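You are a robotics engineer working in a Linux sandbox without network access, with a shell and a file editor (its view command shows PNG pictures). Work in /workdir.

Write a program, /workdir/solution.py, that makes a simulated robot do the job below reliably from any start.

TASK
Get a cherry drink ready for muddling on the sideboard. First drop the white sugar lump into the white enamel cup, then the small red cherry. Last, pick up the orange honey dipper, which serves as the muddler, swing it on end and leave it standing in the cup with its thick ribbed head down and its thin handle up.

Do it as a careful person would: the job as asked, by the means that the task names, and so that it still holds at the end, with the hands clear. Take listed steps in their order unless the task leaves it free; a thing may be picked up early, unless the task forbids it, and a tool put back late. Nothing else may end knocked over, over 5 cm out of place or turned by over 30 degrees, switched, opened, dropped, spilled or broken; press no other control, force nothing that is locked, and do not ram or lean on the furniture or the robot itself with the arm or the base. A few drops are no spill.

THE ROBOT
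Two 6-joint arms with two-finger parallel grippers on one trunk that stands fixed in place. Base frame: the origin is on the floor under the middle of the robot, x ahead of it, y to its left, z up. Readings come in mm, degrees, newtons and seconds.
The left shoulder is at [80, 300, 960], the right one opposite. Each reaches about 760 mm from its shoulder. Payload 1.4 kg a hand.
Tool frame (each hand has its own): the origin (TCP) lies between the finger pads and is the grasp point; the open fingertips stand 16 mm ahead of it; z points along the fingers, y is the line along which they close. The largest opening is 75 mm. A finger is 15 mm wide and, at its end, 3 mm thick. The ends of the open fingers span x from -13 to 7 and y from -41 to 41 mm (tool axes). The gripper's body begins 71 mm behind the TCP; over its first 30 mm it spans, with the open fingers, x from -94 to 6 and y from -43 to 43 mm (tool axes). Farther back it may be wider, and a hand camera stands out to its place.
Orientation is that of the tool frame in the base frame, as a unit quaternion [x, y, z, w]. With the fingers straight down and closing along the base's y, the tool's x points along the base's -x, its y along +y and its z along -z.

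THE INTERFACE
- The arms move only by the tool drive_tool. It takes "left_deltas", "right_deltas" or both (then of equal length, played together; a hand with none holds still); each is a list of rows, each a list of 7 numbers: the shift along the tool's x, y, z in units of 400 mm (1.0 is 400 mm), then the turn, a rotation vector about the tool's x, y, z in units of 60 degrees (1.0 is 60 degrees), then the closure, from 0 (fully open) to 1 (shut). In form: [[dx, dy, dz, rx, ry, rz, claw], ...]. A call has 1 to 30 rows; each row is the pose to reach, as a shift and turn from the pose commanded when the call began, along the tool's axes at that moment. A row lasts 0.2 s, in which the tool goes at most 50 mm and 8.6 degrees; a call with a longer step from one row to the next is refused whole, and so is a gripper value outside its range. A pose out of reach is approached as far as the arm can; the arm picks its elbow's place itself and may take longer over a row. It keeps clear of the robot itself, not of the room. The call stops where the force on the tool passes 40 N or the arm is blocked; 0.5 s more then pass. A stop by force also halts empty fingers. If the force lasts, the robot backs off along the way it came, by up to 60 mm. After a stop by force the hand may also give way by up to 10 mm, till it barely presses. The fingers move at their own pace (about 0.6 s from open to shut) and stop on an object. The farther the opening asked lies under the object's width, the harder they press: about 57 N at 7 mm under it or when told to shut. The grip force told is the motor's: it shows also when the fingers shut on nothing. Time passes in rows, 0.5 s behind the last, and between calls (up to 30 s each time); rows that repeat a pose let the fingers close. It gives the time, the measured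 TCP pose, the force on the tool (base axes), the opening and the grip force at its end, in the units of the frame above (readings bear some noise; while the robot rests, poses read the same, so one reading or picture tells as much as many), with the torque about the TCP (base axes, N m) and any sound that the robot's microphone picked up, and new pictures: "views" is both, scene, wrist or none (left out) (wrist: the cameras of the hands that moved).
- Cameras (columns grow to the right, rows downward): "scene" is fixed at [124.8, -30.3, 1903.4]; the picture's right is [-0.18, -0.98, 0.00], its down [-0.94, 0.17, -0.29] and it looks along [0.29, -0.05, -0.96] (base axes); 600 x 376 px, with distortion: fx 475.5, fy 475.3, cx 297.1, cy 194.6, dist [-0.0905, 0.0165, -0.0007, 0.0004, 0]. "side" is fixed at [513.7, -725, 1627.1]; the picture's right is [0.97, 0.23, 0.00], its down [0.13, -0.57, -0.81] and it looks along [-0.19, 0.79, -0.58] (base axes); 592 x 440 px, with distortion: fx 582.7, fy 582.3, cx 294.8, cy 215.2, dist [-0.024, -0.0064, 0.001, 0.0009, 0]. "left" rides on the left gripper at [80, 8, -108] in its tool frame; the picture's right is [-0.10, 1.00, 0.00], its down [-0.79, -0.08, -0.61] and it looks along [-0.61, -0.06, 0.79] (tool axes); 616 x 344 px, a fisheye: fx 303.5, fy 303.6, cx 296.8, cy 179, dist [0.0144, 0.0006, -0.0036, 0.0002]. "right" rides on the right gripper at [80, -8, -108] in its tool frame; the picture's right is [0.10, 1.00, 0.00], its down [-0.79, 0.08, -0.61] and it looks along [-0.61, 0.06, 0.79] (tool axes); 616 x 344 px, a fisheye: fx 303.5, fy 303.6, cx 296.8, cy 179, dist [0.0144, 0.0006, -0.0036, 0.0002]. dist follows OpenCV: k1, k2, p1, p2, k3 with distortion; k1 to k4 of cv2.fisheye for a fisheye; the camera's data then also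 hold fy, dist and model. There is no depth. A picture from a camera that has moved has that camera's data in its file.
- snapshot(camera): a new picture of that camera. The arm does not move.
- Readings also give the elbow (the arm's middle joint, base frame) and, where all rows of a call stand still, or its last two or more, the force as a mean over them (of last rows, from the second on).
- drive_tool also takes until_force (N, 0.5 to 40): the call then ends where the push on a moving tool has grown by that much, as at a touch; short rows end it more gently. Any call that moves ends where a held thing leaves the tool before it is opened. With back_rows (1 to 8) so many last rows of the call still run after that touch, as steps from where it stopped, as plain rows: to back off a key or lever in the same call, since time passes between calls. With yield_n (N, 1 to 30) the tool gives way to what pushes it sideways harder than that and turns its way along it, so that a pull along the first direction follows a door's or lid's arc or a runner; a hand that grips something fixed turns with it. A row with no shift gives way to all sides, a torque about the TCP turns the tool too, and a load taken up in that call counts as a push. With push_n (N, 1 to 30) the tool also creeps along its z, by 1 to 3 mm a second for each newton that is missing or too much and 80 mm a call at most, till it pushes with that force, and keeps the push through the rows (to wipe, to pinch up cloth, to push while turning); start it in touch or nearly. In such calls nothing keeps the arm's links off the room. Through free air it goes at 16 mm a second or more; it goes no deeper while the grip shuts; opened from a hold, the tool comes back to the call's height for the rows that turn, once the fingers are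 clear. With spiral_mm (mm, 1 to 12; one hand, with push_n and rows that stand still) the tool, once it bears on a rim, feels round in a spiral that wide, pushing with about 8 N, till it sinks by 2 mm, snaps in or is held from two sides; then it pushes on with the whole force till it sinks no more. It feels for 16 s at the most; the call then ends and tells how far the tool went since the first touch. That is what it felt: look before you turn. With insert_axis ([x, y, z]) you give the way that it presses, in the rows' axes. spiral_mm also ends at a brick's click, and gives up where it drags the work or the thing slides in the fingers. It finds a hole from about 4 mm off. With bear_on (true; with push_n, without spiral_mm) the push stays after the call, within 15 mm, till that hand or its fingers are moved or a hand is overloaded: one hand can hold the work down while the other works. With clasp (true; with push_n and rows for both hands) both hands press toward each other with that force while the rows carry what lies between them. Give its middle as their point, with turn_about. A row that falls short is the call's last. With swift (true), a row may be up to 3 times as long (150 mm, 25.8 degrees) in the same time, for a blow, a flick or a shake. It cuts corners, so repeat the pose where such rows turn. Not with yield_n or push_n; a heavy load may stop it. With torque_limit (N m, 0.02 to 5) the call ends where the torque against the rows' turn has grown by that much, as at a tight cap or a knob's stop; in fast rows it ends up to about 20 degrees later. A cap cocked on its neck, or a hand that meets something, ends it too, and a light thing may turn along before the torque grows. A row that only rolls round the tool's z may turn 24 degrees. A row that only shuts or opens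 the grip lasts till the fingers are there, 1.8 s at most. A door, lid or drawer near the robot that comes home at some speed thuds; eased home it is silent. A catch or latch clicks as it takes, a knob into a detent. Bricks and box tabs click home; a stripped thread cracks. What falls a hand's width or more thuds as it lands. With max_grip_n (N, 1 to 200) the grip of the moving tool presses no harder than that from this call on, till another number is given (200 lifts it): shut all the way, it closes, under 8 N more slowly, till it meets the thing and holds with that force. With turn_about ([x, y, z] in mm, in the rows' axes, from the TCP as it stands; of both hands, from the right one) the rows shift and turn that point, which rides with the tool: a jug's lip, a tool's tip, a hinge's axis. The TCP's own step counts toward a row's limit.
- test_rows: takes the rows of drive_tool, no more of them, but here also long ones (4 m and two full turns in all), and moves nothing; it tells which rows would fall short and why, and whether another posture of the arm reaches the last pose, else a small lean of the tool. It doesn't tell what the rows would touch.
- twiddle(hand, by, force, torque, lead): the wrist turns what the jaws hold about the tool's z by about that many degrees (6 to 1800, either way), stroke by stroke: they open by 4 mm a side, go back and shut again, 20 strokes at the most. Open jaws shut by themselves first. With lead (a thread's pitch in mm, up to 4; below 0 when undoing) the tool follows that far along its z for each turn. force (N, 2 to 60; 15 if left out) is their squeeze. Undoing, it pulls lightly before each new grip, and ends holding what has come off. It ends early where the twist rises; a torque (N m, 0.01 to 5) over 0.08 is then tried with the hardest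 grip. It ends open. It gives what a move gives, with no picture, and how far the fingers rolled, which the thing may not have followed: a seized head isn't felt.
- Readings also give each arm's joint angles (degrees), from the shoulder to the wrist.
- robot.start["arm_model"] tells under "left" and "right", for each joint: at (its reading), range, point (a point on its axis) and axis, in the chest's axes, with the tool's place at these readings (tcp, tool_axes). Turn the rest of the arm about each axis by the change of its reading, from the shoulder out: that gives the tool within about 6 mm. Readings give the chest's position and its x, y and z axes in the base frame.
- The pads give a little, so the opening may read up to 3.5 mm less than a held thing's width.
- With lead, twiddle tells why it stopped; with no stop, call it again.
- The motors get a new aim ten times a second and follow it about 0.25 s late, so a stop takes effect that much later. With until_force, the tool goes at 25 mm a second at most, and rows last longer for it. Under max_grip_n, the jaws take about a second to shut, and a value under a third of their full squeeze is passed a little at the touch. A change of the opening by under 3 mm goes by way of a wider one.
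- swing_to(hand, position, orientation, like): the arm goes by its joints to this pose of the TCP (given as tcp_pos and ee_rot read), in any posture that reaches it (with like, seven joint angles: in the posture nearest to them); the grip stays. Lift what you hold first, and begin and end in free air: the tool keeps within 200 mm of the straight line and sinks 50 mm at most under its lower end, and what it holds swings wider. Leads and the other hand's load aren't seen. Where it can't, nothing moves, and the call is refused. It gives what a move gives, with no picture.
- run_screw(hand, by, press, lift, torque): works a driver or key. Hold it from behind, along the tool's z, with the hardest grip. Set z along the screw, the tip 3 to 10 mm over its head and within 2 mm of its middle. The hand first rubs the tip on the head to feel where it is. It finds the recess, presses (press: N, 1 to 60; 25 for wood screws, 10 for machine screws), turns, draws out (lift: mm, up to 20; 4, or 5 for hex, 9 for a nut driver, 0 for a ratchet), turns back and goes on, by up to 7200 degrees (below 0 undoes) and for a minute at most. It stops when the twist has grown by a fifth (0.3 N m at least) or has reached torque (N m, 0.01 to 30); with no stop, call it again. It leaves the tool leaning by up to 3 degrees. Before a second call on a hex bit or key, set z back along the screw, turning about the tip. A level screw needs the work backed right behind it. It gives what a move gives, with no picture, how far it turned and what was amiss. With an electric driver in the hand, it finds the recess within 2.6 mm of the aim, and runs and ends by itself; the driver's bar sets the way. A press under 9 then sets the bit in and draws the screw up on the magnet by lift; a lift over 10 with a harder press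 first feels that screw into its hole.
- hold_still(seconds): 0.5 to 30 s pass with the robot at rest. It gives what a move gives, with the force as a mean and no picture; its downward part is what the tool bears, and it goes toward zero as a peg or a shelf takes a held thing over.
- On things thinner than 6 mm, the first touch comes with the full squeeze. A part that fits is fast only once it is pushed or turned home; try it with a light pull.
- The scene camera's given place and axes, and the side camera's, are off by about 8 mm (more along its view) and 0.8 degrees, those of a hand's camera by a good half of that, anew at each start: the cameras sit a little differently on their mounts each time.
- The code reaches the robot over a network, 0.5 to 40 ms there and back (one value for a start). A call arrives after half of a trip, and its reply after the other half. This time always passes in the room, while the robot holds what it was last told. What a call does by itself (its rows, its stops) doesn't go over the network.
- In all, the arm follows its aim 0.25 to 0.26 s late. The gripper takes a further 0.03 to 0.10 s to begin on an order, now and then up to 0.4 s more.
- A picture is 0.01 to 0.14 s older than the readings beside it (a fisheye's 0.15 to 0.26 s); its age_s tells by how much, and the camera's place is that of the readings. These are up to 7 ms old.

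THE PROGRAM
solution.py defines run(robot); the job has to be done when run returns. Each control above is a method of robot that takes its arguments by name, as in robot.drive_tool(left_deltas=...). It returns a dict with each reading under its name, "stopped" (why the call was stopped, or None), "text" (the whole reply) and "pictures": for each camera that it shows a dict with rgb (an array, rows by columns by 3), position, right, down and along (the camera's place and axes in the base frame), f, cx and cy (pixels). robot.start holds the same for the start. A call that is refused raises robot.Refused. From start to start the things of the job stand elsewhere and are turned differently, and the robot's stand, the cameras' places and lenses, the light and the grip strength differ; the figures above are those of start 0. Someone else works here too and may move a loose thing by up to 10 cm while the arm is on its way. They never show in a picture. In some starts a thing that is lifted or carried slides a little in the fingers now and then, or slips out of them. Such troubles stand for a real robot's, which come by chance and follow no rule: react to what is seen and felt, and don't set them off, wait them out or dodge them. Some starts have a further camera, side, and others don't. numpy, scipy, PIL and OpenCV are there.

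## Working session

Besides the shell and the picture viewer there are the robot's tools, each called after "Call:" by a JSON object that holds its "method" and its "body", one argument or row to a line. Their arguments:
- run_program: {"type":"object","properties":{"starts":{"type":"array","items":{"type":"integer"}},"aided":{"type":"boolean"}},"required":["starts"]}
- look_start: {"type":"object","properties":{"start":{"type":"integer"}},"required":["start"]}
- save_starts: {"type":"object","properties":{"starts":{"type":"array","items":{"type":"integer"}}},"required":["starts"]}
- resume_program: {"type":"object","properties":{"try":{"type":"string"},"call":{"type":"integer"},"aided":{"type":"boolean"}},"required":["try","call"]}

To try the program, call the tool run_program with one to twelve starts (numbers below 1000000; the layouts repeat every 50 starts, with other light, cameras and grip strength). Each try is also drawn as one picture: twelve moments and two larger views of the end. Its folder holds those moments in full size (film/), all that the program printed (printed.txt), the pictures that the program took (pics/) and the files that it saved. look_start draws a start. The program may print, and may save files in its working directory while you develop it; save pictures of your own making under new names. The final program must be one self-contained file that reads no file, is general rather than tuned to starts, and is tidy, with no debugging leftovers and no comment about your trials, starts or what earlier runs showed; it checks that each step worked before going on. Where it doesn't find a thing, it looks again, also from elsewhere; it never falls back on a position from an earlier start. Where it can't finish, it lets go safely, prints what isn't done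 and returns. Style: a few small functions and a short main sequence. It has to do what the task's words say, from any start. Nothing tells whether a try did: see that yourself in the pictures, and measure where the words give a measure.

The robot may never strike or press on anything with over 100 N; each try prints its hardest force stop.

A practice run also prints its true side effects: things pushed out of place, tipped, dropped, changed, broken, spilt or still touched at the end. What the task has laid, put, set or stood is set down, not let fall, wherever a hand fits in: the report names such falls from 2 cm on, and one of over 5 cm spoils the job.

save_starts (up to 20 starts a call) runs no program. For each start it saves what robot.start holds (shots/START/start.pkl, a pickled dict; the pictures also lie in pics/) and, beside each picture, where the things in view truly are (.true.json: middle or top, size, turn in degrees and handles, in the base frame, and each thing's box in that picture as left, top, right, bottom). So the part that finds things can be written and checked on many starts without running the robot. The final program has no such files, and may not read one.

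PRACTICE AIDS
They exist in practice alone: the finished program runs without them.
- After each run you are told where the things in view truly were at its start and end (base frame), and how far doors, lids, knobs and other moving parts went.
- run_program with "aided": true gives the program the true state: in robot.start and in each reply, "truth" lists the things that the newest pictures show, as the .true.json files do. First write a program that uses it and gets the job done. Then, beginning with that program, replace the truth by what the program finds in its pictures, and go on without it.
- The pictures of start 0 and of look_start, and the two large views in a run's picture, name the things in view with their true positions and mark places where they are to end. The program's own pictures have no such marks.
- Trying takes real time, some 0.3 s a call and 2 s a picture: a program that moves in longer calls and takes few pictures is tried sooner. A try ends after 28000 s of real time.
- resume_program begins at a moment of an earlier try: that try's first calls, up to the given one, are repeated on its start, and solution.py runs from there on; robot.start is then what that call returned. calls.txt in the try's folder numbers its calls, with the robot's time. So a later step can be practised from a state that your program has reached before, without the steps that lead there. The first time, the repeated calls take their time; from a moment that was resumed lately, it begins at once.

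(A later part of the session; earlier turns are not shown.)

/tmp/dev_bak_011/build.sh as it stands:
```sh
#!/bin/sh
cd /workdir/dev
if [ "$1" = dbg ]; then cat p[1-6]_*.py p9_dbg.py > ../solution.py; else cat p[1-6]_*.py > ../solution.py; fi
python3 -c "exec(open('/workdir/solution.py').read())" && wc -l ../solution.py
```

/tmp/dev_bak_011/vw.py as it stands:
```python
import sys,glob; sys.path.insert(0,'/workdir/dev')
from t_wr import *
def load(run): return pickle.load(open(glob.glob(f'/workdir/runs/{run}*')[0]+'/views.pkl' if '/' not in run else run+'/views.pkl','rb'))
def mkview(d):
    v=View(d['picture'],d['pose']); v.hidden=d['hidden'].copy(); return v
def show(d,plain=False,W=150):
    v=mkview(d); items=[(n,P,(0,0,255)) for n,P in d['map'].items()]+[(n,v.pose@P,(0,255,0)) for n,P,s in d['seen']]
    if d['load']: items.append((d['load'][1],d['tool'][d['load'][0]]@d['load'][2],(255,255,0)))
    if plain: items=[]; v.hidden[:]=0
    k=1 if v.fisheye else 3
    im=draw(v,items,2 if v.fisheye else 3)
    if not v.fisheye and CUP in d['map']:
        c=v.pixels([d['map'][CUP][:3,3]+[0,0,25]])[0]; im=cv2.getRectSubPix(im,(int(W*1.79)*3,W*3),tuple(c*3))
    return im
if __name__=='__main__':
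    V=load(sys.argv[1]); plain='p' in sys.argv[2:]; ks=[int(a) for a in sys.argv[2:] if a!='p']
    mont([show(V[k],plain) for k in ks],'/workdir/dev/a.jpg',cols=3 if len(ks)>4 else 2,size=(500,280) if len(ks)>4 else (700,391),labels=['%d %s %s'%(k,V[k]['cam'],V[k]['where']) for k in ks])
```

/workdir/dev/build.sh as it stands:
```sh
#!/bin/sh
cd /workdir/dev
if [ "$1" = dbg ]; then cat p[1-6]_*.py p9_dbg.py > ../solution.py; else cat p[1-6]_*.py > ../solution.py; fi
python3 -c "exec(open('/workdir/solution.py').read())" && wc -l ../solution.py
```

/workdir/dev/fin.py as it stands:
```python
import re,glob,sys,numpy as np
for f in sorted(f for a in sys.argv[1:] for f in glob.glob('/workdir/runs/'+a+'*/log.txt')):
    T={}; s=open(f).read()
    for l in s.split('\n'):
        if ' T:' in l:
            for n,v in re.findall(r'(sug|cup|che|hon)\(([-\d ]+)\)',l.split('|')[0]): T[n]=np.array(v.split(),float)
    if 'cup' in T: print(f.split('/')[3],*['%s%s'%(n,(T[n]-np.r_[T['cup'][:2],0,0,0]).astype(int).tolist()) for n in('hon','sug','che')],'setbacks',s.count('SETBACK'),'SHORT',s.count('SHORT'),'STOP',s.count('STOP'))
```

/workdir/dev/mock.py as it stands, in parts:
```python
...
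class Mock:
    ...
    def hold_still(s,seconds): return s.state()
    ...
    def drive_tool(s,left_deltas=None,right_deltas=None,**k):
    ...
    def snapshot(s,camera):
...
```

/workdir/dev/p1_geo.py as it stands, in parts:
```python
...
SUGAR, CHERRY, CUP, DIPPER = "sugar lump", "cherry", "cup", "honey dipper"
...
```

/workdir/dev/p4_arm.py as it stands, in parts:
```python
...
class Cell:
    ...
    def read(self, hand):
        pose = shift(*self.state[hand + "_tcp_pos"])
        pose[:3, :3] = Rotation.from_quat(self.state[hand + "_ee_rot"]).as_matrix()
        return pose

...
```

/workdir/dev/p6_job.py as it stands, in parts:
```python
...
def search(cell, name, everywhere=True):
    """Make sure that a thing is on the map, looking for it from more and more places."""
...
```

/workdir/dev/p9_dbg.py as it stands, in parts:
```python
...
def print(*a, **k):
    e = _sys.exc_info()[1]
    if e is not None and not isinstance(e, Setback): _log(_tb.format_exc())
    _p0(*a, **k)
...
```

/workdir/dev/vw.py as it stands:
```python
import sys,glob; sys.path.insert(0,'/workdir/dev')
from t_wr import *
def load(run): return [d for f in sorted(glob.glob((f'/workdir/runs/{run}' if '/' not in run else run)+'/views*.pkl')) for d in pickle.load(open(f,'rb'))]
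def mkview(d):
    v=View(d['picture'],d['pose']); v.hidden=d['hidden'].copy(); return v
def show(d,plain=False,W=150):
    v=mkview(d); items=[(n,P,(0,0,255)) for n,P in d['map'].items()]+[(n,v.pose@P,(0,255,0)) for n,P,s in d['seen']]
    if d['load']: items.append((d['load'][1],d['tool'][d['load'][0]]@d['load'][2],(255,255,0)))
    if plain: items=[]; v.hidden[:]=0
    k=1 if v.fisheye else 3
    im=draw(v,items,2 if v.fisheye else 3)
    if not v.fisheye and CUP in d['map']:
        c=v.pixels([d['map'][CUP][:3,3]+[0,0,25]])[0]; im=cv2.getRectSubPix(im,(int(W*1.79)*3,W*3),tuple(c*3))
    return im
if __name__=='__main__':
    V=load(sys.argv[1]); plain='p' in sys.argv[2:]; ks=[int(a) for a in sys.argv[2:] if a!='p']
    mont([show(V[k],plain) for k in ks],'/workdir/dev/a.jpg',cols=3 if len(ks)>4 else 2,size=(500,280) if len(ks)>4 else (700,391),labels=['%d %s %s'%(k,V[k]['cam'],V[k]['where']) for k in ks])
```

```bash
cd /workdir; python3 dev/fin.py 026; grep -B12 -A3 'SETBACK the fingers missed' runs/026_start88/log.txt | cut -c1-190; grep -B7 'STOP' runs/026_start68/log.txt runs/026_start76/log.txt | cut -c18-200
```

```text
026_start53 hon[4, -10, 956, 90, 906] sug[8, -9, 900, 0, 894] che[-5, 19, 904, 89, 888] setbacks 0 SHORT 0 STOP 0
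026_start54 hon[-9, 1, 956, 90, 906] sug[-7, 1, 900, 0, 894] che[20, -3, 904, 125, 886] setbacks 1 SHORT 2 STOP 0
026_start55 hon[14, -4, 956, 85, 904] sug[8, 10, 900, 180, 894] che[-19, -1, 903, 104, 885] setbacks 2 SHORT 0 STOP 0
026_start59 hon[3, -10, 956, 90, 906] sug[0, -7, 900, 0, 894] che[-1, 17, 904, 63, 887] setbacks 1 SHORT 0 STOP 0
026_start60 hon[16, -2, 954, 71, 899] sug[-4, 12, 900, 0, 894] che[-5, -16, 904, 61, 887] setbacks 0 SHORT 1 STOP 0
026_start61 hon[-2, -9, 956, 90, 906] sug[-5, -5, 900, 0, 894] che[5, 18, 902, 134, 884] setbacks 0 SHORT 0 STOP 0
026_start66 hon[12, 0, 956, 89, 906] sug[9, -2, 900, 0, 894] che[-16, -9, 903, 128, 883] setbacks 2 SHORT 1 STOP 0
026_start68 hon[-7, 14, 963, 116, 910] sug[11, -4, 900, 0, 894] che[18, -11, 914, 137, 896] setbacks 4 SHORT 1 STOP 1
026_start71 hon[0, -9, 956, 90, 906] sug[5, -8, 900, 0, 894] che[-4, 18, 904, 37, 888] setbacks 0 SHORT 3 STOP 0
026_start76 hon[-12, 9, 962, 119, 910] sug[16, -9, 909, 60, 894] che[-11, -15, 903, 108, 885] setbacks 3 SHORT 2 STOP 1
026_start87 hon[1, 9, 956, 90, 906] sug[2, 8, 900, 0, 894] che[8, -18, 905, 49, 888] setbacks 1 SHORT 1 STOP 0
026_start88 hon[11, -1, 956, 90, 906] sug[5, -3, 900, 0, 894] che[-17, 6, 904, 125, 886] setbacks 1 SHORT 0 STOP 0
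#187 t188 travel<take_hold<pick_up r n15 at (476 -159 1083) err (-1.8 -3.1 -3.8 -0.0 0.9 0.3) lead (3 1 2) el87 low 143.3 F (-3 -4 -3) w 28.1 0.0  
#188 view50 scene look<take_hold<pick_up T:
#190 view51 right look<take_hold<pick_up T: side(-1.0 0.3) | Scup e0.5 s1.00
#191 t190 reach<take_hold<pick_up r n4 at (508 -163 1029) err (2.2 3.2 7.7 0.5 -1.1 -0.2) lead (0 -2 -6) el95 low 85.1 F (0 1 2) w 28.1 0.1  
#192 t191 reach<take_hold<pick_up r n1 at (506 -166 1021) err (-0.1 -1.0 -2.0 -0.1 -0.1 -0.3) lead (0 -1 -4) el97 low 78.8 F (1 2 3) w 28.1 0.0  
#194 view52 right look<take_hold<pick_up T: | Rhon e2.1 s0.89
#195 t193 reach<take_hold<pick_up r n2 at (523 -173 996) err (-0.2 -0.6 1.9 -0.1 0.2 0.1) lead (0 -1 -6) el98 low 54.5 F (0 2 3) w 28.1 0.1  
#197 view53 right look<take_hold<pick_up T: | Rhon e1.6 s0.87
#198 t195 reach<take_hold<pick_up r n1 at (530 -175 981) err (-0.6 0.1 -0.8 0.3 0.2 0.4) lead (0 -0 -5) el99 low 39.9 F (-0 2 3) w 28.1 0.1  
#200 view54 right look<take_hold<pick_up T: | Rhon e2.7 s0.82
#201 t197 reach<take_hold<pick_up r n1 at (535 -176 974) err (-0.5 0.6 0.2 0.2 -0.0 0.1) lead (0 -1 -6) el99 low 32.3 F (-0 1 2) w 28.1 0.1  
#202 t199 set_opening<take_hold<pick_up r n1 at (535 -177 973) err (0.2 -0.5 -0.5 -0.1 0.0 -0.1) lead (0 -0 -5) el99 low 31.8 F (-1 -0 0) w 0.0 20.8 {'max_grip_n': 40} 
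SETBACK the fingers missed the honey dipper
#203 t200 set_opening<recover r n1 at (535 -177 973) err (-0.0 0.1 -0.1 0.0 0.1 -0.0) lead (0 -1 -5) el99 low 31.9 F (-1 -1 1) w 15.0 0.1  
#204 t202 rise<recover r n6 at (538 -176 1077) err (3.5 0.4 -14.3 -0.7 1.1 0.1) lead (-1 -0 9) el78 low 137.7 F (-1 -1 -3) w 15.0 0.1  
PLAN honey dipper right direct 61 9.4 cost 0.1 tilt 68 bank 0 (12 9 108 -5 -7 -3)
log.txt-#158 t152 reach<take_hold<pick_up r n1 at (669 -165 931) err (-0.3 0.2 0.2 -0.1 0.4 0.1) lead (3 -1 -2) el40 low 25.6 F (-5 0 -1) w 75.1 0.1  
log.txt-#160 view43 right look<take_hold<pick_up T:
log.txt-#161 t154 reach<take_hold<pick_up r n1 at (675 -164 928) err (2.0 0.6 5.1 0.3 -0.7 -0.0) lead (-0 -2 -9) el40 low 22.6 F (-5 -0 1) w 75.1 0.0  
log.txt-#162 t155 reach<take_hold<pick_up r n1 at (675 -164 926) err (2.0 0.4 1.9 0.2 -0.6 0.1) lead (-2 -2 -11) el40 low 20.4 F (-0 0 1) w 75.1 0.1  
log.txt-#163 t156 reach<take_hold<pick_up r n1 at (676 -164 925) err (2.8 1.2 1.7 0.2 -0.9 0.0) lead (-5 -3 -12) el40 low 19.8 F (-6 -2 -0) w 75.1 0.1  
log.txt-#164 t156 reach<take_hold<pick_up r n1 at (675 -165 925) err (0.8 -0.1 1.2 0.4 -0.1 -0.2) lead (-6 -3 -13) el40 low 19.4 F (-14 -4 -2) w 75.1 0.2  
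log.txt-#165 t158 set_opening<take_hold<pick_up r n1 at (675 -163 927) err (0.2 1.2 2.3 0.3 -0.0 0.2) lead (-6 -4 -16) el39 low 21.6 F (6 1 4) w 53.9 26.6 {'max_grip_n': 25} 
log.txt:#166 t161 rise<pick_up r n5 at (664 -167 998) err (-3.2 -1.7 -23.3 -1.0 3.0 -0.2) lead (0 0 -0) el29 low 75.9 F (-12 -2 -5) w 30.0 0.0  STOP in row 5 (right hand): the held th

log.txt-#59 view14 left look<take_hold<pick_up T:
log.txt-#60 t58 reach<take_hold<pick_up l n1 at (682 121 911) err (-2.8 0.2 4.0 0.1 0.0 -0.1) lead (4 3 -5) el38 low 6.0 F (-7 2 -2) w 52.1 0.0  
log.txt-#61 t59 reach<take_hold<pick_up l n1 at (684 121 906) err (-0.1 -0.1 -1.9 0.1 0.2 0.1) lead (4 3 -3) el37 low 0.9 F (-9 2 -1) w 52.1 0.0  
log.txt-#62 t61 set_opening<take_hold<pick_up l n1 at (688 122 909) err (3.4 0.7 4.0 -0.4 -0.8 0.1) lead (1 3 -7) el36 low 4.9 F (-6 2 -0) w 30.0 10.4 {'max_grip_n': 14} 
log.txt-#63 t63 rise<pick_up l n6 at (682 125 990) err (2.1 1.3 -19.9 0.4 1.2 0.0) lead (-0 1 13) el27 low 82.7 F (-1 -0 -2) w 30.0 10.6  
log.txt-   SHORT ["left joints allow a turn about the tool's z of: [130.0, -100.0]"] (-18 53 27 46 -13 -10) (-18 52 26 47 -13 -11) [16.6, 52.3, 0.0, 41.2, 30.8, 99.2, 12.6]
log.txt-#64 t64 reach<rise<pick_up l n2 at (682 125 1015) err (2.1 0.3 4.6 -0.1 -0.4 -0.0) lead (-3 1 9) el23 low 102.6 F (7 -3 2) w 30.0 10.4  
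log.txt:#66 t66 travel<sight_cup<drop_in l n11 at (573 63 1015) err (167.7 25.8 7.7 -6.9 -18.3 15.4) lead (0 0 0) el40 low 106.0 F (-12 6 -5) w 19.1 0.0  STOP in row 6 (left hand): th
```

```bash
cd /workdir; for r in 68 76 66 55; do echo == $r; grep -B2 -E 'SETBACK the .* is not' runs/026_start$r/log.txt | cut -c1-260 | grep -v '^--'; done; grep -B1 'SETBACK' runs/026_start87/log.txt | cut -c1-250
```

```text
== 68
#259 view70 right look<search<is_in_cup T: side(-0.9 -0.4) | Scup e7.7 s0.97 | Lcup e3.5 s0.89
   MISSING {'cup', 'honey dipper'}
SETBACK the cup is not where it was
#275 view77 right look<search<is_in_cup T: side(-0.9 -0.4) | Scup e5.7 s0.95 | Lcup e1.9 s0.87
   MISSING {'cup', 'honey dipper'}
SETBACK the cup is not where it was
#285 view83 right look<search<is_in_cup T: side(-0.9 -0.4) | Scup e4.3 s0.95 | Lcup e0.1 s0.89
   MISSING {'cup', 'honey dipper'}
SETBACK the cup is not where it was
== 76
#93 t94 reach<take_hold<pick_up l n1 at (546 93 916) err (-2.1 0.8 0.8 0.1 0.1 0.0) lead (2 -2 7) el36 low 10.7 F (12 -1 1) w 52.8 0.0  
#95 view23 left look<take_hold<pick_up T: | Lsug e24.7 s0.88 NEW(577 -5) | Lcup e2.8 s0.85
SETBACK the sugar lump is not where it was
#115 view28 right look<take_hold<pick_up T: side(0.8 0.7) | Scup e2.6 s0.72 | Sche e1.7 s0.95 | Shon e0.5 s1.00 | Rcup e1.0 s0.98
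   MISSING {'sugar lump'}
SETBACK the sugar lump is not where it was
== 66
#147 t144 reach<take_hold<pick_up r n3 at (626 -164 978) err (0.1 -0.9 6.1 -0.1 -0.5 -0.4) lead (1 -2 -8) el38 low 72.1 F (-1 0 2) w 75.1 0.0  
#149 view41 right look<take_hold<pick_up T:
SETBACK the honey dipper is not where it was
#204 t201 reach<take_hold<pick_up r n3 at (540 -216 961) err (2.4 0.1 3.6 -0.1 -0.5 0.0) lead (-1 0 -6) el51 low 53.5 F (-0 -1 2) w 60.2 0.1  
#206 view58 right look<take_hold<pick_up T:hon(497 -133 906 0 890) | Rhon e83.9 s0.67 NEW(480 -144)
SETBACK the honey dipper is not where it was
== 55
#133 view38 left look<take_hold<pick_up T:hon(543 57 906 0 890) | Lcup e0.3 s0.94
   MISSING {'honey dipper'}
SETBACK the honey dipper is not where it was
#210 view61 left look<check_cup<stand_in T:hon(633 49 1024 92 973)
#212 view62 right look<check_cup<stand_in T: | HELD was ang 18.0 grip(-4 0 3) foot(0 -1 976) | HELD fit ang 12.0 grip(-4 0 7) foot(-5 -1 976)
SETBACK the cup is not where it was
#165 view46 right look<set_down T: | HELD was ang 156.0 grip(-4 0 5) foot(-74 -116 1043) | HELD fit ang 113.0 grip(4 0 12) foot(-84 -88 975) side(0.4 -0.9) | Scup e2.1 s0.96 | Lcup e1.6 s0.94 | Rcup e1.7 s1.00
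SETBACK the place for the honey dipper will not do after all
```

```bash
cd /workdir; grep -E 'HELD|PLAN h|T:hon' runs/026_start87/log.txt | cut -c1-200; python3 dev/vw.py 026_start87 45 46 48 49
```

```text
PLAN honey dipper right relay 61 9.4 cost 8.1 tilt 24 bank 0 (12 30 68 64 -17 -42)
PLAN honey dipper right relay 61 9.4 cost 8.1 tilt 24 bank 0 (12 30 70 63 -16 -41)
#161 view44 scene look<set_down T:hon(459 -103 1007 44 959)
#163 view45 left look<set_down T:hon(458 -103 1006 44 959)
#165 view46 right look<set_down T: | HELD was ang 156.0 grip(-4 0 5) foot(-74 -116 1043) | HELD fit ang 113.0 grip(4 0 12) foot(-84 -88 975) side(0.4 -0.9) | Scup e2.1 s0.96 | Lcup e1.6 s0.94 | Rcup e
#170 view47 scene look<set_down T:hon(471 -104 1036 92 984)
#172 view48 left look<set_down T:hon(470 -104 1035 92 982)
#174 view49 right look<set_down T: | HELD was ang 113.0 grip(4 0 12) foot(-88 -71 990) | HELD fit ang 110.0 grip(1 0 14) foot(-88 -68 988) side(0.4 -0.9) | Scup e1.7 s0.90 | Lcup e1.1 s0.94 | Rcup e3.
#183 view50 scene look<search T:hon(466 -87 940 90 890)
PLAN honey dipper right direct 61 9.4 cost 0.1 tilt 68 bank 0 (22 2 116 -5 -17 -7)
PLAN honey dipper right direct 61 9.4 cost 0.1 tilt 68 bank 0 (22 2 116 -5 -17 -7)
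#209 view58 scene look<check_cup<sight_cup T:hon(467 -8 1051 72 997)
#211 view59 right look<check_cup<sight_cup T:hon(467 -7 1051 72 997)
#213 view60 left look<check_cup<sight_cup T: | HELD was ang 22.0 grip(-5 0 3) foot(-120 15 1006) | HELD fit ang 19.0 grip(-6 0 3) foot(-123 13 1009) side(0.4 -0.9) | Scup e1.9 s0.87 | Rcup e3.7 s1.00 
#217 view61 right look<check_cup<stand_in T:hon(569 -33 1025 90 974)
#219 view62 left look<check_cup<stand_in T: | HELD was ang 19.0 grip(-6 0 3) foot(-0 -4 973) | HELD fit ang 17.0 grip(-7 0 6) foot(0 -4 973) | Lcup e0.8 s1.00
```

View /workdir/dev/a.jpg

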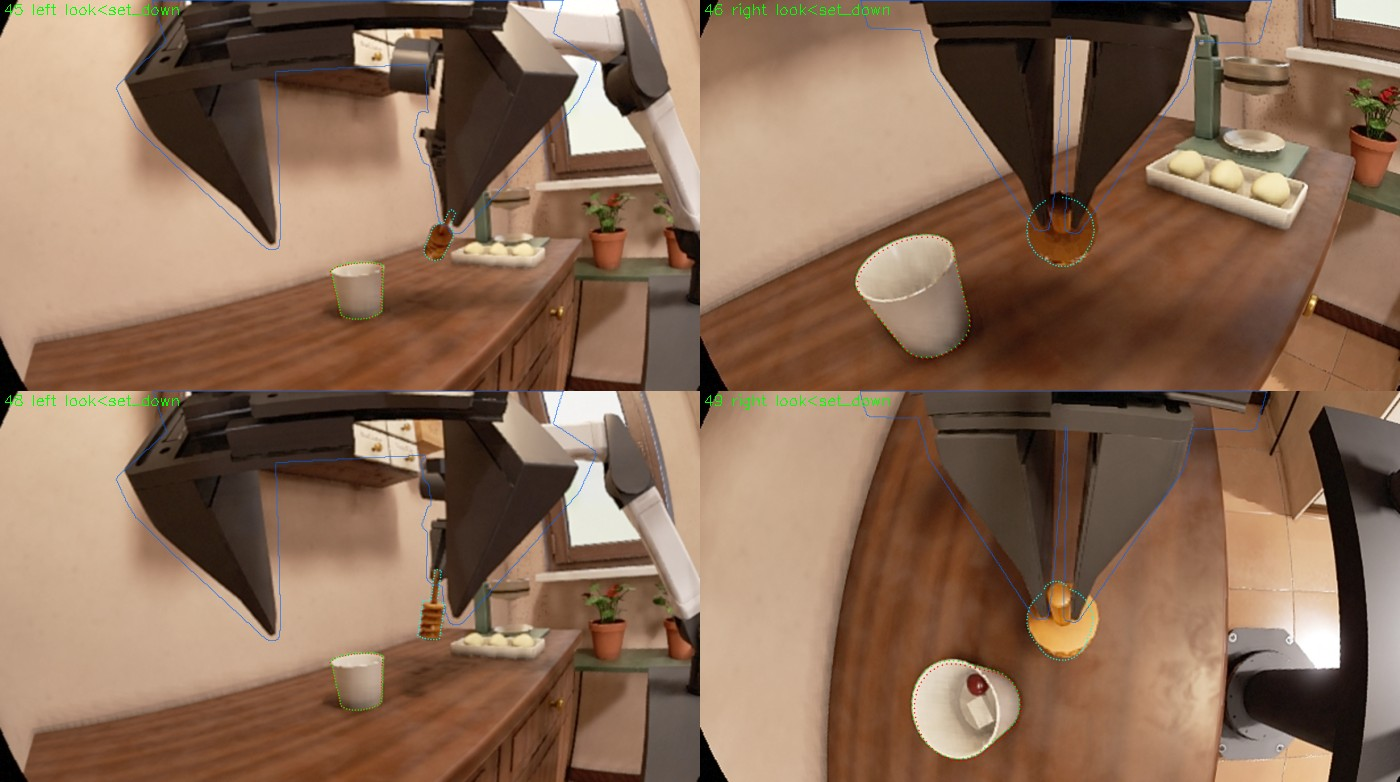

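```bash
cd /workdir; cat > dev/holds.py <<'EOF'
import re,glob,sys
rows=[]
for f in sorted(glob.glob('/workdir/runs/0[12]*/log.txt')):
    if f.split('/')[3][:3]<'013': continue
    L=open(f).read().split('\n')
    for i,l in enumerate(L):
        if "'max_grip_n': 40" in l:
            plan=[x for x in L[:i] if x.startswith('PLAN')][-1]; m=re.search(r'low (\S+) F .* w (\S+) (\S+)',l); out=[]
            for x in L[i+1:]:
                if 'max_grip' in x or 'let_go' in x: break
                if 'left the tool' in x and 'SETBACK' in x or 'slipped out' in x or 'missed' in x: out.append('LOST'); break
                h=re.search(r'was ang (\S+) grip\((.*?)\).*fit ang (\S+) grip\((.*?)\)',x)
                if h: out+=(['%s(%s)'%h.groups()[:2]] if not out else [])+['%s(%s)'%h.groups()[2:]]
            rows.append('%s %s low%s w%s F%s %s'%(f.split('/')[3].replace('start',''),' '.join(plan.split()[-10:-6]),*m.groups(),' '.join(out[:4]).replace('.0','').replace(' -0 ',' ').replace(' 0 ',' ')))
print(*rows,sep='\n')
EOF
python3 dev/holds.py
```

```text
013_0 tilt 24 bank 0 low0.7 w9.1 F36.6 156(-4 5) 152(-0 7)
013_0 tilt 72 bank 0 low21.5 w12.6 F30.7 18(-5 3) 13(-5 5) 20(2 8) 19(1 10)
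013_1 tilt -8 bank -15 low3.4 w9.3 F36.1 7.7(-4 5) 4.7(-5 5) 3.7(-6 5)
013_1 tilt -12 bank -10 low3.7 w9.1 F36.3 12.4(-4 4) 10.4(-5 5) 12.4(2 7)
013_2 tilt -16 bank 0 low2.1 w9.5 F34.2 16(-5 3) 10(-5 3) 13(-8 3)
013_5 tilt 24 bank 0 low0.7 w0.2 F0.0 LOST
013_5 tilt -12 bank -15 low3.3 w9.5 F34.9 11.9(-4 6) 0.9(-2 7) 6.9(-2 9)
013_5 tilt -16 bank -5 low2.5 w9.2 F34.6 16(-5 3) 7(-4 6) 9(-4 4) 9(-4 4)
013_6 tilt -16 bank -5 low2.8 w9.4 F38.9 16(-5 3) 100(-5 8) 95(-4 16)
013_6 tilt -12 bank -15 low2.0 w9.4 F33.2 11.7(-4 6) 4.7(-3 6) 8.7(-3 4)
013_6 tilt -12 bank -10 low1.6 w9.6 F32.7 11.8(-4 4) 7.8(-3 6) 5.8(-4 7) 8.8(-5 6)
013_6 tilt -12 bank -10 low2.2 w9.4 F33.1 12.1(-4 4) 10.1(-1 5) 11.1(-0 8)
013_7 tilt -24 bank 0 low2.8 w9.2 F35.8 24(-5 3) 23(-5 4) 26(-5 4) 24(-5 2)
013_8 tilt -16 bank -5 low1.4 w9.3 F33.4 16.1(-5 3) 12.1(-2 5) 14.1(3 6)
013_9 tilt 24 bank 5 low0.7 w9.4 F36.6 156.1(-4 6) 163.1(-10 5)
013_9 tilt 72 bank 0 low20.0 w9.2 F36.5 18(-5 3) 22(-4 1) 26(-8 1)
014_12 tilt -16 bank -5 low2.3 w9.6 F37.7 15.9(-5 3) 11.9(-4 4) 10.9(3 7)
014_13 tilt -16 bank 0 low3.4 w9.2 F35.9 16(-5 3) 14(-6 3) 13(-6 3)
014_14 tilt -20 bank 0 low2.4 w9.4 F35.6 20(-5 3) 14(-3 5) 12(-4 8)
014_15 tilt -12 bank -5 low3.9 w9.5 F33.7 12(-5 3) 10(-6 3) 9(-6 1)
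014_16 tilt 28 bank -30 low6.0 w12.4 F37.0 -28.4(-1 12) -30.4(-0 12)
014_16 tilt -8 bank -25 low3.4 w12.3 F38.9 7.8(-3 8) 5.8(-4 9) 6.8(-4 7)
014_17 tilt -16 bank 0 low2.5 w9.1 F35.5 16(-5 3) 20(-4 6) 18(-4 7)
014_18 tilt 8 bank -40 low8.0 w12.7 F32.5 -8.7(-1 12) -5.7(-1 9)
014_18 tilt -12 bank -10 low2.9 w9.3 F35.1 12(-4 4) 5(-3 3) 42(-2 5) 7(-3 1)
014_19 tilt 24 bank 0 low1.8 w9.2 F37.5 156(-4 5) 155(-5 8)
014_19 tilt 72 bank 0 low23.2 w12.1 F33.5 18(-5 3) 15(-5 6) 14(-5 8)
016_15 tilt -16 bank -5 low3.3 w9.5 F35.1 15.9(-5 3) 10.9(-5 3) 8.9(-4 4)
016_17 tilt -16 bank -5 low3.2 w9.2 F36.0 16(-5 3) 13(-4 4) 14(0 5)
016_20 tilt -8 bank 5 low1.2 w9.3 F36.7 8(-5 3) 5(-6 5) 2(-7 6)
016_20 tilt -16 bank -5 low2.7 w9.5 F37.1 16(-5 3) 15(-8 6) 16(-6 5)
016_21 tilt -12 bank -10 low4.1 w9.3 F37.1 12(-4 4) 7(-5 7) 7(-5 6)
016_22 tilt -28 bank -40 low3.9 w12.7 F38.5 27.2(-1 13) 27.2(-3 11) 23.2(2 14)
016_23 tilt -12 bank -25 low3.5 w12.3 F33.5 11.7(-3 8) 9.7(-3 8) 11.7(-3 7)
016_9 tilt -16 bank 0 low2.0 w9.4 F32.5 16(-5 3) 14(-2 4) 12(-1 4)
017_15 tilt -8 bank -30 low5.6 w12.5 F38.2 8.8(-2 9) 4.8(-2 10) 6.8(-2 12)
017_15 tilt -16 bank -5 low4.1 w9.4 F35.0 16(-5 3) 14(-1 5) 17(3 5) 16(5 7)
017_20 tilt -8 bank 5 low0.2 w9.3 F36.8 8(-5 3) 5(-2 6) 4(-6 2) 4(-7 2)
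017_20 tilt -16 bank 5 low2.5 w9.6 F38.3 16(-5 3) 13(-6 7) 12(-6 5)
017_22 tilt -28 bank -40 low5.9 w12.9 F37.7 27.1(-1 12) 26.1(-3 11) 25.1(-0 15)
017_23 tilt -12 bank -25 low4.6 w12.3 F32.8 11.8(-3 8) 10.8(-3 8) 12.8(-3 8)
018_24 tilt -16 bank -10 low4.3 w9.3 F35.4 16.1(-4 4) 10.1(-2 5) 9.1(4 6)
018_25 tilt -8 bank -15 low4.5 w9.3 F34.2 7.8(-4 6) 2.8(-3 7) 10.8(-5 8)
018_25 tilt -16 bank 0 low3.1 w9.7 F33.1 16(-5 3) 11(-5 4) 13(-5 3)
018_27 tilt -16 bank -5 low1.9 w9.3 F36.3 16.1(-5 3) 16.1(-4 3) 10.1(-3 5)
018_28 tilt -16 bank -5 low2.5 w9.4 F35.3 15.8(-5 3) 12.8(-5 4) 10.8(-5 6)
018_29 tilt -8 bank 30 low3.6 w12.4 F34.1 7.5(-2 9) 2.5(-1 11) 3.5(1 9)
018_29 tilt -16 bank 5 low0.4 w9.4 F37.6 16.1(-5 3) 15.1(-3 3) 14.1(-3 4)
018_30 tilt -8 bank 0 low3.1 w9.5 F34.8 8(-5 3) 10(-8 6) 10(-8 7)
018_31 tilt 52 bank 5 low1.9 w9.4 F33.5 128.3(-3 7) 127.3(-3 7) 128.3(-4 7)
022_26 tilt -12 bank -10 low3.0 w8.8 F36.9 12.1(-4 4) 5.1(-6 4) 1.1(-5 4)
022_26 tilt -16 bank -5 low1.7 w9.6 F35.9 16.1(-5 3) 15.1(-4 6) 18.1(-4 4)
024_19 tilt 24 bank 0 low0.7 w9.1 F35.9 156(-4 5) 113(-1 17) 113(-1 17)
024_19 tilt 72 bank 0 low20.9 w12.3 F33.7 18(-5 3) 19(-5 7) 15(-2 9)
025_32 tilt -12 bank -15 low2.8 w9.5 F36.6 12.1(-4 6) 11.1(0 4) 12.1(0 4)
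025_33 tilt 28 bank 0 low1.1 w9.3 F35.8 152(-4 5) 148(-6 7)
025_33 tilt 72 bank 0 low22.2 w9.5 F36.3 18(-5 3) 18(-4 4) 16(-4 5)
025_34 tilt 24 bank 0 low2.1 w9.1 F33.5 156(-4 5) 166(-5 11)
025_34 tilt 72 bank 0 low19.5 w9.2 F33.1 18(-5 3) 17(-9 6) 16(-10 5)
025_35 tilt -8 bank -30 low4.0 w12.7 F33.5 7.6(-2 9) 5.6(-0 9) 9.6(-0 7)
025_36 tilt -16 bank -10 low2.6 w9.2 F36.3 16(-4 4) 14(-1 3) 10(6 4)
025_37 tilt 24 bank 0 low-0.5 w9.3 F33.2 LOST
025_37 tilt -16 bank 5 low2.9 w9.3 F33.8 LOST
025_37 tilt -8 bank 15 low-0.0 w9.0 F33.1 8.5(-4 5) 49.5(6 17) 52.5(9 18)
025_37 tilt 72 bank 0 low21.4 w9.5 F40.2 18(-5 3) 15(-5 6) 13(-1 9)
025_38 tilt 36 bank -10 low3.0 w9.2 F37.0 144.3(-3 8) 140.3(-11 1) 155.3(-8 9) 140.3(-11 2)
025_39 tilt -16 bank 10 low3.8 w9.4 F37.8 16.3(-4 4) 65.3(-3 9) 65.3(-5 11)
025_39 tilt 72 bank 0 low21.0 w12.6 F33.9 18(-5 3) 16(-5 5) 10(-6 9)
026_53 tilt -16 bank -15 low3.1 w9.2 F37.7 16(-4 5) 6(-2 6) 9(-3 5)
026_54 tilt -20 bank -15 low3.5 w9.1 F35.1 20.3(-4 5) 49.3(-7 13) 51.3(-6 12)
026_54 tilt 68 bank 0 low31.4 w9.3 F35.3 22(-5 3) 23(-8 6) 24(-8 7)
026_55 tilt 28 bank 0 low1.0 w9.3 F35.5 152(-4 5) 134(-4 7)
026_55 tilt -20 bank 0 low1.7 w9.6 F35.6 20(-5 3) 18(-4 3) 12(-4 7) 9(-4 7)
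026_59 tilt -16 bank -10 low1.8 w9.4 F36.1 16.2(-4 4) 8.2(-4 4) 8.2(-3 6)
026_60 tilt -20 bank -10 low1.5 w9.5 F38.1 20.1(-5 4) 18.1(-5 3) 18.1(3 7)
026_61 tilt 40 bank -20 low3.9 w11.8 F36.7 140.3(-2 10) 138.3(-2 12) 138.3(-1 14)
026_66 tilt -16 bank -15 low4.3 w9.3 F33.2 16(-4 5) 10(-4 8) 13(-3 5)
026_68 tilt -16 bank -25 low2.4 w12.2 F31.9 15.8(-3 8) 15.8(-1 6) 12.8(0 7)
026_71 tilt -20 bank -10 low2.9 w9.3 F38.6 20(-5 4) 15(-8 5) 16(-7 5)
026_76 tilt -20 bank -15 low-0.5 w9.3 F36.5 20.2(-4 5) 7.2(-3 3) 15.2(-7 5)
026_87 tilt 24 bank 0 low-0.7 w9.0 F33.7 156(-4 5) 113(4 12) 110(1 14)
026_87 tilt 68 bank 0 low31.3 w12.8 F33.2 22(-5 3) 19(-6 3) 17(-7 6)
026_88 tilt 24 bank -5 low1.7 w9.1 F37.7 156.1(-4 6) 154.1(-8 7)
026_88 tilt 68 bank 0 low31.8 w0.0 F20.8 LOST
026_88 tilt 68 bank 0 low33.1 w9.2 F37.2 22(-5 3) 25(-4 9) 23(-5 10)
```

```bash
cd /workdir; cat > dev/slides.py <<'EOF'
import sys,glob; sys.path.insert(0,'/workdir/dev')
from vw import *
for run in sorted(r for a in sys.argv[1:] for r in glob.glob('/workdir/runs/'+a+'*')):
    if not glob.glob(run+'/views*.pkl'): continue
    V=load(run); out=[]; last=None
    for d in V:
        if d['load'] and d['cam']==d['load'][0] and CUP in d['map'] and (d['load'][1]!=DIPPER or d['width'][d['cam']]>20):
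            h,n,H=d['load']; t=d['truth'][n]; e=d['tool'][h]@H; c=e[:3,3]+(e[:3,2]*24 if n==DIPPER else 0)
            out.append((n[:3] if n!=last else '')+' %.0f/%d'%(t['centre'][2]-c[2],t['tilt'])*1); last=n
    print(run[-11:].replace('start',''),' '.join(out))
EOF
python3 dev/slides.py 018 024 025 026
```

```text
018_24 sug 1/11  -1/8 che -3/13  -3/15 hon -1/1
018_25 sug 0/3  2/7 che -3/28  -1/24 hon 5/11
018_26 sug 0/27  -2/21 che 1/18  2/15
018_27 sug 0/4  3/16 che 1/13  1/21 hon 3/3
018_28 sug -0/4  1/7 che -0/19  2/23 hon -0/1
018_29 sug -3/17  -0/35 che -2/4  1/15
018_30 sug 2/15  0/31 che -3/15  -2/25
018_31 sug -1/8  -0/19 che -1/5  2/9
024_19 sug 0/10  0/10 che -4/35  -3/53
025_32 sug -0/3  1/17 che -1/9  0/22 hon -1/2
025_33 sug -0/18  -4/42 che -3/15  -3/26
025_34 sug 1/1  3/10  -1/2  0/19 che -2/14  1/15
025_35 sug -2/8  0/21 che 1/14  2/16
025_36 sug -2/5  -2/32 che -5/8  -4/13 hon -7/4
025_37 sug 0/1  -1/18 che -1/20  -1/10 hon -2/4
025_38 sug -5/3  -2/16 che -5/11  -0/11
025_39 sug 3/20  1/32 che -0/25  2/35
026_53 sug 1/5  2/15 che 0/19  2/20
026_54 sug -0/13  2/26 che -2/7  0/7 hon 3/5
026_55 sug -1/28  -0/47 che -2/20  -1/31
026_59 sug -3/18  -2/41 che 2/25  1/20 hon 5/5
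026_60 sug -2/13  -1/25 che 1/25  3/37 hon 2/4
026_61 sug 2/22  -2/14 che 2/19  2/28
026_66 sug -0/6  -2/16 che 1/27  2/26 hon 0/12  3/11
026_68 sug 4/14  3/26 che -1/18  2/13 hon 2/2
026_71 sug -2/27  -6/17 che -0/26  -0/21 hon -5/13
026_76 sug -4/52  -4/61 che -1/16  0/20
026_87 sug 0/2  -4/20 che -0/20  -1/9
026_88 sug -6/11  -3/23 che -4/11  1/12
```

```bash
cd /workdir; grep -B1 -A2 "max_grip_n': 40" runs/026_start87/log.txt | head -4 | cut -c1-200; sed -n '155,161p' runs/026_start87/calls.txt | cut -c1-330; sed -n '158,161p' runs/025_start37/calls.txt | cut -c1-300
cat > dev/x_lift.py <<'EOF'
import numpy as np
from scipy.spatial.transform import Rotation
FORCE=40
def run(robot):
    s=robot.start; R=Rotation.from_quat(s['right_ee_rot']).as_matrix()
    o=robot.drive_tool(right_deltas=[[0,0,0,0,0,0,1]],max_grip_n=FORCE); print('w',o['right_gripper_width'],o['right_grasp_force'])
    up=R.T@[0,0,1.]
    for k in range(3):
        o=robot.drive_tool(right_deltas=[[*(up*19*(i+1)/400),0,0,0,1] for i in range(3 if k else 2)])
        t=[t for t in robot.snapshot(camera='scene')['truth']+robot.snapshot(camera='right')['truth'] if t['name']=='honey dipper']
        print(o['right_tcp_pos'],o['right_gripper_width'],o['right_grasp_force'],o['stopped'],t and (t[0]['centre'],t[0]['tilt']))
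    robot.hold_still(seconds=5); t=[t for t in robot.snapshot(camera='right')['truth'] if t['name']=='honey dipper']; print(t and (t[0]['centre'],t[0]['tilt']))
EOF
cp dev/x_lift.py solution.py
```

```text
#156 t147 reach<take_hold<pick_up r n1 at (488 -189 909) err (0.1 -0.2 0.2 -0.0 -0.2 0.1) lead (-1 2 -5) el70 low 1.8 F (-1 -1 1) w 28.4 0.0  
#157 t149 set_opening<take_hold<pick_up r n1 at (488 -189 906) err (0.1 0.1 -2.5 -0.0 0.4 -0.2) lead (-1 2 -3) el69 low -0.7 F (-4 -1 1) w 9.0 33.7 {'max_grip_n': 40} 
#158 t151 rise<pick_up r n8 at (485 -188 1055) err (-2.3 1.1 -0.0 -0.1 0.3 -0.1) lead (3 1 -3) el35 low 102.1 F (3 0 2) w 9.1 34.8  
#160 t157 travel<set_down r n20 at (428 -87 1044) err (1.8 1.9 -4.2 0.2 0.7 0.2) lead (-1 0 2) el46 low 91.6 F (2 2 2) w 9.1 34.7  
155 146.6 s snapshot
156 147.4 s drive_tool
157 148.7 s drive_tool
158 151.3 s drive_tool
159 152.9 s swing_to
160 157.4 s drive_tool
161 157.4 s snapshot
158 149.6 s drive_tool
159 150.8 s drive_tool
160 153.1 s drive_tool
161 155.1 s hold_still
```

Call:
{"method": "resume_program", "body": {
  "try": "026_start87",
  "call": 156,
  "aided": true
}}

```text
start 87: the program ran to its end; ended at 159 s after 12 calls; force stops 0; side effects: honey dipper is still touched; picture: runs/027_start87/film.png
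truly, at the start (base frame, mm): sugar lump middle [570.0, 67.0, 896.0], turned -116.0 degrees; enamel cup middle [567.0, -33.0, 925.0], turned -98.0 degrees; cherry middle [650.0, 203.0, 900.0], turned 128.0 degrees; honey dipper middle [511.0, -149.0, 906.0], turned -124.0 degrees; boiled potato middle [436.0, -390.0, 913.0], turned 72.0 degrees; boiled potato dish middle [496.0, -390.0, 902.0], turned -90.0 degrees; boiled potato middle [496.0, -390.0, 913.0], turned 99.0 degrees; right sideboard drawer middle [488.0, -370.0, 774.0], slid to 0.0 (shut 0.0, open 256.0); left sideboard drawer middle [488.0, 170.0, 774.0], slid to 0.0 (shut 0.0, open 256.0); boiled potato middle [556.0, -390.0, 913.0], turned 81.0 degrees; ricer saucer middle [513.0, -540.0, 910.0], turned -90.0 degrees; potato ricer middle [529.0, -540.0, 983.0], turned -90.0 degrees
truly, at the end (base frame, mm): sugar lump middle [568.0, -25.0, 900.0], turned -145.0 degrees; enamel cup middle [567.0, -33.0, 925.0], turned -98.0 degrees; cherry middle [574.0, -51.0, 906.0], turned 7.0 degrees; honey dipper middle [519.0, -154.0, 1009.0], turned -125.0 degrees; boiled potato middle [496.0, -390.0, 913.0], turned 99.0 degrees; boiled potato middle [556.0, -390.0, 913.0], turned 81.0 degrees; boiled potato middle [436.0, -390.0, 913.0], turned 72.0 degrees; boiled potato dish middle [496.0, -390.0, 902.0], turned -90.0 degrees; right sideboard drawer middle [488.0, -370.0, 774.0], slid to 0.0 (shut 0.0, open 256.0); left sideboard drawer middle [488.0, 170.0, 774.0], slid to 0.0 (shut 0.0, open 256.0); star anise drawer middle [704.0, -215.0, 1358.0], slid to 0.0 (shut 0.0, open 98.0); cinnamon drawer middle [704.0, -100.0, 1358.0], slid to 0.0 (shut 0.0, open 98.0); potato ricer middle [529.0,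 -540.0, 983.0], turned -90.0 degrees; ricer saucer middle [513.0, -540.0, 910.0], turned -90.0 degrees; potato ricer lever middle [621.0, -540.0, 1211.0], turned to 98.0 degrees (shut 0.0, open 98.0); nutmeg drawer middle [704.0, 15.0, 1358.0], slid to 0.0 (shut 0.0, open 98.0)
truly, parts that move: right sideboard drawer slides from 0 (shut) to 256 (open) mm: 0 at the start, 0 to 0 on the way, 0 at the end; left sideboard drawer slides from 0 (shut) to 256 (open) mm: 0 at the start, 0 to 0 on the way, 0 at the end; potato ricer lever turns from 0 (shut) to 98 (open) degrees: 98 at the start, 98 to 98 on the way, 98 at the end; bay leaf drawer slides from 0 (shut) to 98 (open) mm: 0 at the start, 0 to 0 on the way, 0 at the end; star anise drawer slides from 0 (shut) to 98 (open) mm: 0 at the start, 0 to 0 on the way, 0 at the end; cinnamon drawer slides from 0 (shut) to 98 (open) mm: 0 at the start, 0 to 0 on the way, 0 at the end; nutmeg drawer slides from 0 (shut) to 98 (open) mm: 0 at the start, 0 to 0 on the way, 0 at the end; dried chilli drawer slides from 0 (shut) to 98 (open) mm: 0 at the start, 0 to 0 on the way, 0 at the end
w 9.1 33.6
[489.1, -179.9, 943.2] 9.1 33.4 None ([511.0, -150.0, 937.0], 1)
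[488.9, -179.8, 1005.9] 9.2 33.8 None ([505.0, -159.0, 960.0], 53)
[501.5, -176.7, 1061.2] 9.2 33.7 None ([519.0, -155.0, 1015.0], 51)
([519.0, -154.0, 1009.0], 51)
```

```bash
cd /workdir; sed 's/^FORCE=40/FORCE=200/' dev/x_lift.py > solution.py
```

```text
(no output)
```

Call:
{"method": "resume_program", "body": {
  "try": "026_start87",
  "call": 156,
  "aided": true
}}

```text
start 87: the program ran to its end; ended at 157 s after 12 calls; force stops 0; side effects: honey dipper is still touched; picture: runs/028_start87/film.png
truly, at the start (base frame, mm): sugar lump middle [570.0, 67.0, 896.0], turned -116.0 degrees; enamel cup middle [567.0, -33.0, 925.0], turned -98.0 degrees; cherry middle [650.0, 203.0, 900.0], turned 128.0 degrees; honey dipper middle [511.0, -149.0, 906.0], turned -124.0 degrees; boiled potato middle [436.0, -390.0, 913.0], turned 72.0 degrees; boiled potato dish middle [496.0, -390.0, 902.0], turned -90.0 degrees; boiled potato middle [496.0, -390.0, 913.0], turned 99.0 degrees; right sideboard drawer middle [488.0, -370.0, 774.0], slid to 0.0 (shut 0.0, open 256.0); left sideboard drawer middle [488.0, 170.0, 774.0], slid to 0.0 (shut 0.0, open 256.0); boiled potato middle [556.0, -390.0, 913.0], turned 81.0 degrees; ricer saucer middle [513.0, -540.0, 910.0], turned -90.0 degrees; potato ricer middle [529.0, -540.0, 983.0], turned -90.0 degrees
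truly, at the end (base frame, mm): sugar lump middle [568.0, -25.0, 900.0], turned -145.0 degrees; enamel cup middle [567.0, -33.0, 925.0], turned -98.0 degrees; cherry middle [574.0, -51.0, 906.0], turned 7.0 degrees; honey dipper middle [524.0, -145.0, 1050.0], turned -124.0 degrees; boiled potato middle [496.0, -390.0, 913.0], turned 99.0 degrees; boiled potato middle [556.0, -390.0, 913.0], turned 81.0 degrees; boiled potato middle [436.0, -390.0, 913.0], turned 72.0 degrees; boiled potato dish middle [496.0, -390.0, 902.0], turned -90.0 degrees; right sideboard drawer middle [488.0, -370.0, 774.0], slid to 0.0 (shut 0.0, open 256.0); star anise drawer middle [704.0, -215.0, 1358.0], slid to 0.0 (shut 0.0, open 98.0); left sideboard drawer middle [488.0, 170.0, 774.0], slid to 0.0 (shut 0.0, open 256.0); cinnamon drawer middle [704.0, -100.0, 1358.0], slid to 0.0 (shut 0.0, open 98.0); potato ricer middle [529.0, -540.0, 983.0], turned -90.0 degrees; ricer saucer middle [513.0, -540.0, 910.0], turned -90.0 degrees; vanilla drawer middle [704.0, -330.0, 1358.0], slid to 0.0 (shut 0.0, open 98.0); potato ricer lever middle [621.0, -540.0, 1211.0], turned to 98.0 degrees (shut 0.0, open 98.0)
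truly, parts that move: right sideboard drawer slides from 0 (shut) to 256 (open) mm: 0 at the start, 0 to 0 on the way, 0 at the end; left sideboard drawer slides from 0 (shut) to 256 (open) mm: 0 at the start, 0 to 0 on the way, 0 at the end; star anise drawer slides from 0 (shut) to 98 (open) mm: 0 at the start, 0 to 0 on the way, 0 at the end; cinnamon drawer slides from 0 (shut) to 98 (open) mm: 0 at the start, 0 to 0 on the way, 0 at the end; potato ricer lever turns from 0 (shut) to 98 (open) degrees: 98 at the start, 98 to 98 on the way, 98 at the end; vanilla drawer slides from 0 (shut) to 98 (open) mm: 0 at the start, 0 to 0 on the way, 0 at the end
w 8.9 50.2
[488.0, -180.3, 943.0] 8.9 49.8 None ([510.0, -149.0, 937.0], 1)
[489.0, -180.0, 1005.7] 8.9 50.1 None ([512.0, -149.0, 1000.0], 0)
[501.5, -176.3, 1060.1] 8.9 49.6 None ([524.0, -145.0, 1051.0], 3)
([524.0, -145.0, 1050.0], 3)
```

Call:
{"method": "resume_program", "body": {
  "try": "025_start37",
  "call": 158,
  "aided": true
}}

```text
start 37: the program ran to its end; ended at 159 s after 12 calls; force stops 0; side effects: honey dipper is still touched; picture: runs/029_start37/film.png
truly, at the start (base frame, mm): sugar lump middle [570.0, 67.0, 896.0], turned -116.0 degrees; enamel cup middle [567.0, -33.0, 925.0], turned -98.0 degrees; cherry middle [650.0, 203.0, 900.0], turned 128.0 degrees; honey dipper middle [511.0, -149.0, 906.0], turned -124.0 degrees; boiled potato middle [436.0, -390.0, 913.0], turned 72.0 degrees; boiled potato dish middle [496.0, -390.0, 902.0], turned -90.0 degrees; boiled potato middle [496.0, -390.0, 913.0], turned 99.0 degrees; right sideboard drawer middle [488.0, -370.0, 774.0], slid to 0.0 (shut 0.0, open 256.0); left sideboard drawer middle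 [488.0, 170.0, 774.0], slid to 0.0 (shut 0.0, open 256.0); boiled potato middle [556.0, -390.0, 913.0], turned 81.0 degrees; ricer saucer middle [513.0, -540.0, 910.0], turned -90.0 degrees; potato ricer middle [529.0, -540.0, 983.0], turned -90.0 degrees
truly, at the end (base frame, mm): sugar lump middle [579.0, -41.0, 900.0], turned -124.0 degrees; enamel cup middle [567.0, -33.0, 925.0], turned -98.0 degrees; cherry middle [557.0, -18.0, 903.0], turned 79.0 degrees; honey dipper middle [524.0, -147.0, 1038.0], turned -122.0 degrees; boiled potato middle [496.0, -390.0, 913.0], turned 99.0 degrees; boiled potato middle [556.0, -390.0, 913.0], turned 81.0 degrees; boiled potato middle [436.0, -390.0, 913.0], turned 72.0 degrees; boiled potato dish middle [496.0, -390.0, 902.0], turned -90.0 degrees; right sideboard drawer middle [488.0, -370.0, 774.0], slid to 0.0 (shut 0.0, open 256.0); star anise drawer middle [704.0, -215.0, 1358.0], slid to 0.0 (shut 0.0, open 98.0); left sideboard drawer middle [488.0, 170.0, 774.0], slid to 0.0 (shut 0.0, open 256.0); cinnamon drawer middle [704.0, -100.0, 1358.0], slid to 0.0 (shut 0.0, open 98.0); potato ricer middle [529.0, -540.0, 983.0], turned -90.0 degrees; ricer saucer middle [513.0, -540.0, 910.0], turned -90.0 degrees; vanilla drawer middle [704.0, -330.0, 1358.0], slid to 0.0 (shut 0.0, open 98.0); potato ricer lever middle [621.0, -540.0, 1211.0], turned to 98.0 degrees (shut 0.0, open 98.0)
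truly, parts that move: right sideboard drawer slides from 0 (shut) to 256 (open) mm: 0 at the start, 0 to 0 on the way, 0 at the end; left sideboard drawer slides from 0 (shut) to 256 (open) mm: 0 at the start, 0 to 0 on the way, 0 at the end; potato ricer lever turns from 0 (shut) to 98 (open) degrees: 98 at the start, 98 to 98 on the way, 98 at the end; bay leaf drawer slides from 0 (shut) to 98 (open) mm: 0 at the start, 0 to 0 on the way, 0 at the end; star anise drawer slides from 0 (shut) to 98 (open) mm: 0 at the start, 0 to 0 on the way, 0 at the end; vanilla drawer slides from 0 (shut) to 98 (open) mm: 0 at the start, 0 to 0 on the way, 0 at the end; cinnamon drawer slides from 0 (shut) to 98 (open) mm: 0 at the start, 0 to 0 on the way, 0 at the end; nutmeg drawer slides from 0 (shut) to 98 (open) mm: 0 at the start, 0 to 0 on the way, 0 at the end
w 9.1 49.7
[487.3, -180.8, 942.4] 10.1 0.6 None ([509.0, -150.0, 922.0], 20)
[487.8, -180.7, 1004.3] 8.9 50.1 None ([508.0, -151.0, 981.0], 13)
[502.1, -176.9, 1060.9] 8.9 50.1 None ([524.0, -147.0, 1038.0], 11)
([524.0, -147.0, 1038.0], 11)
```

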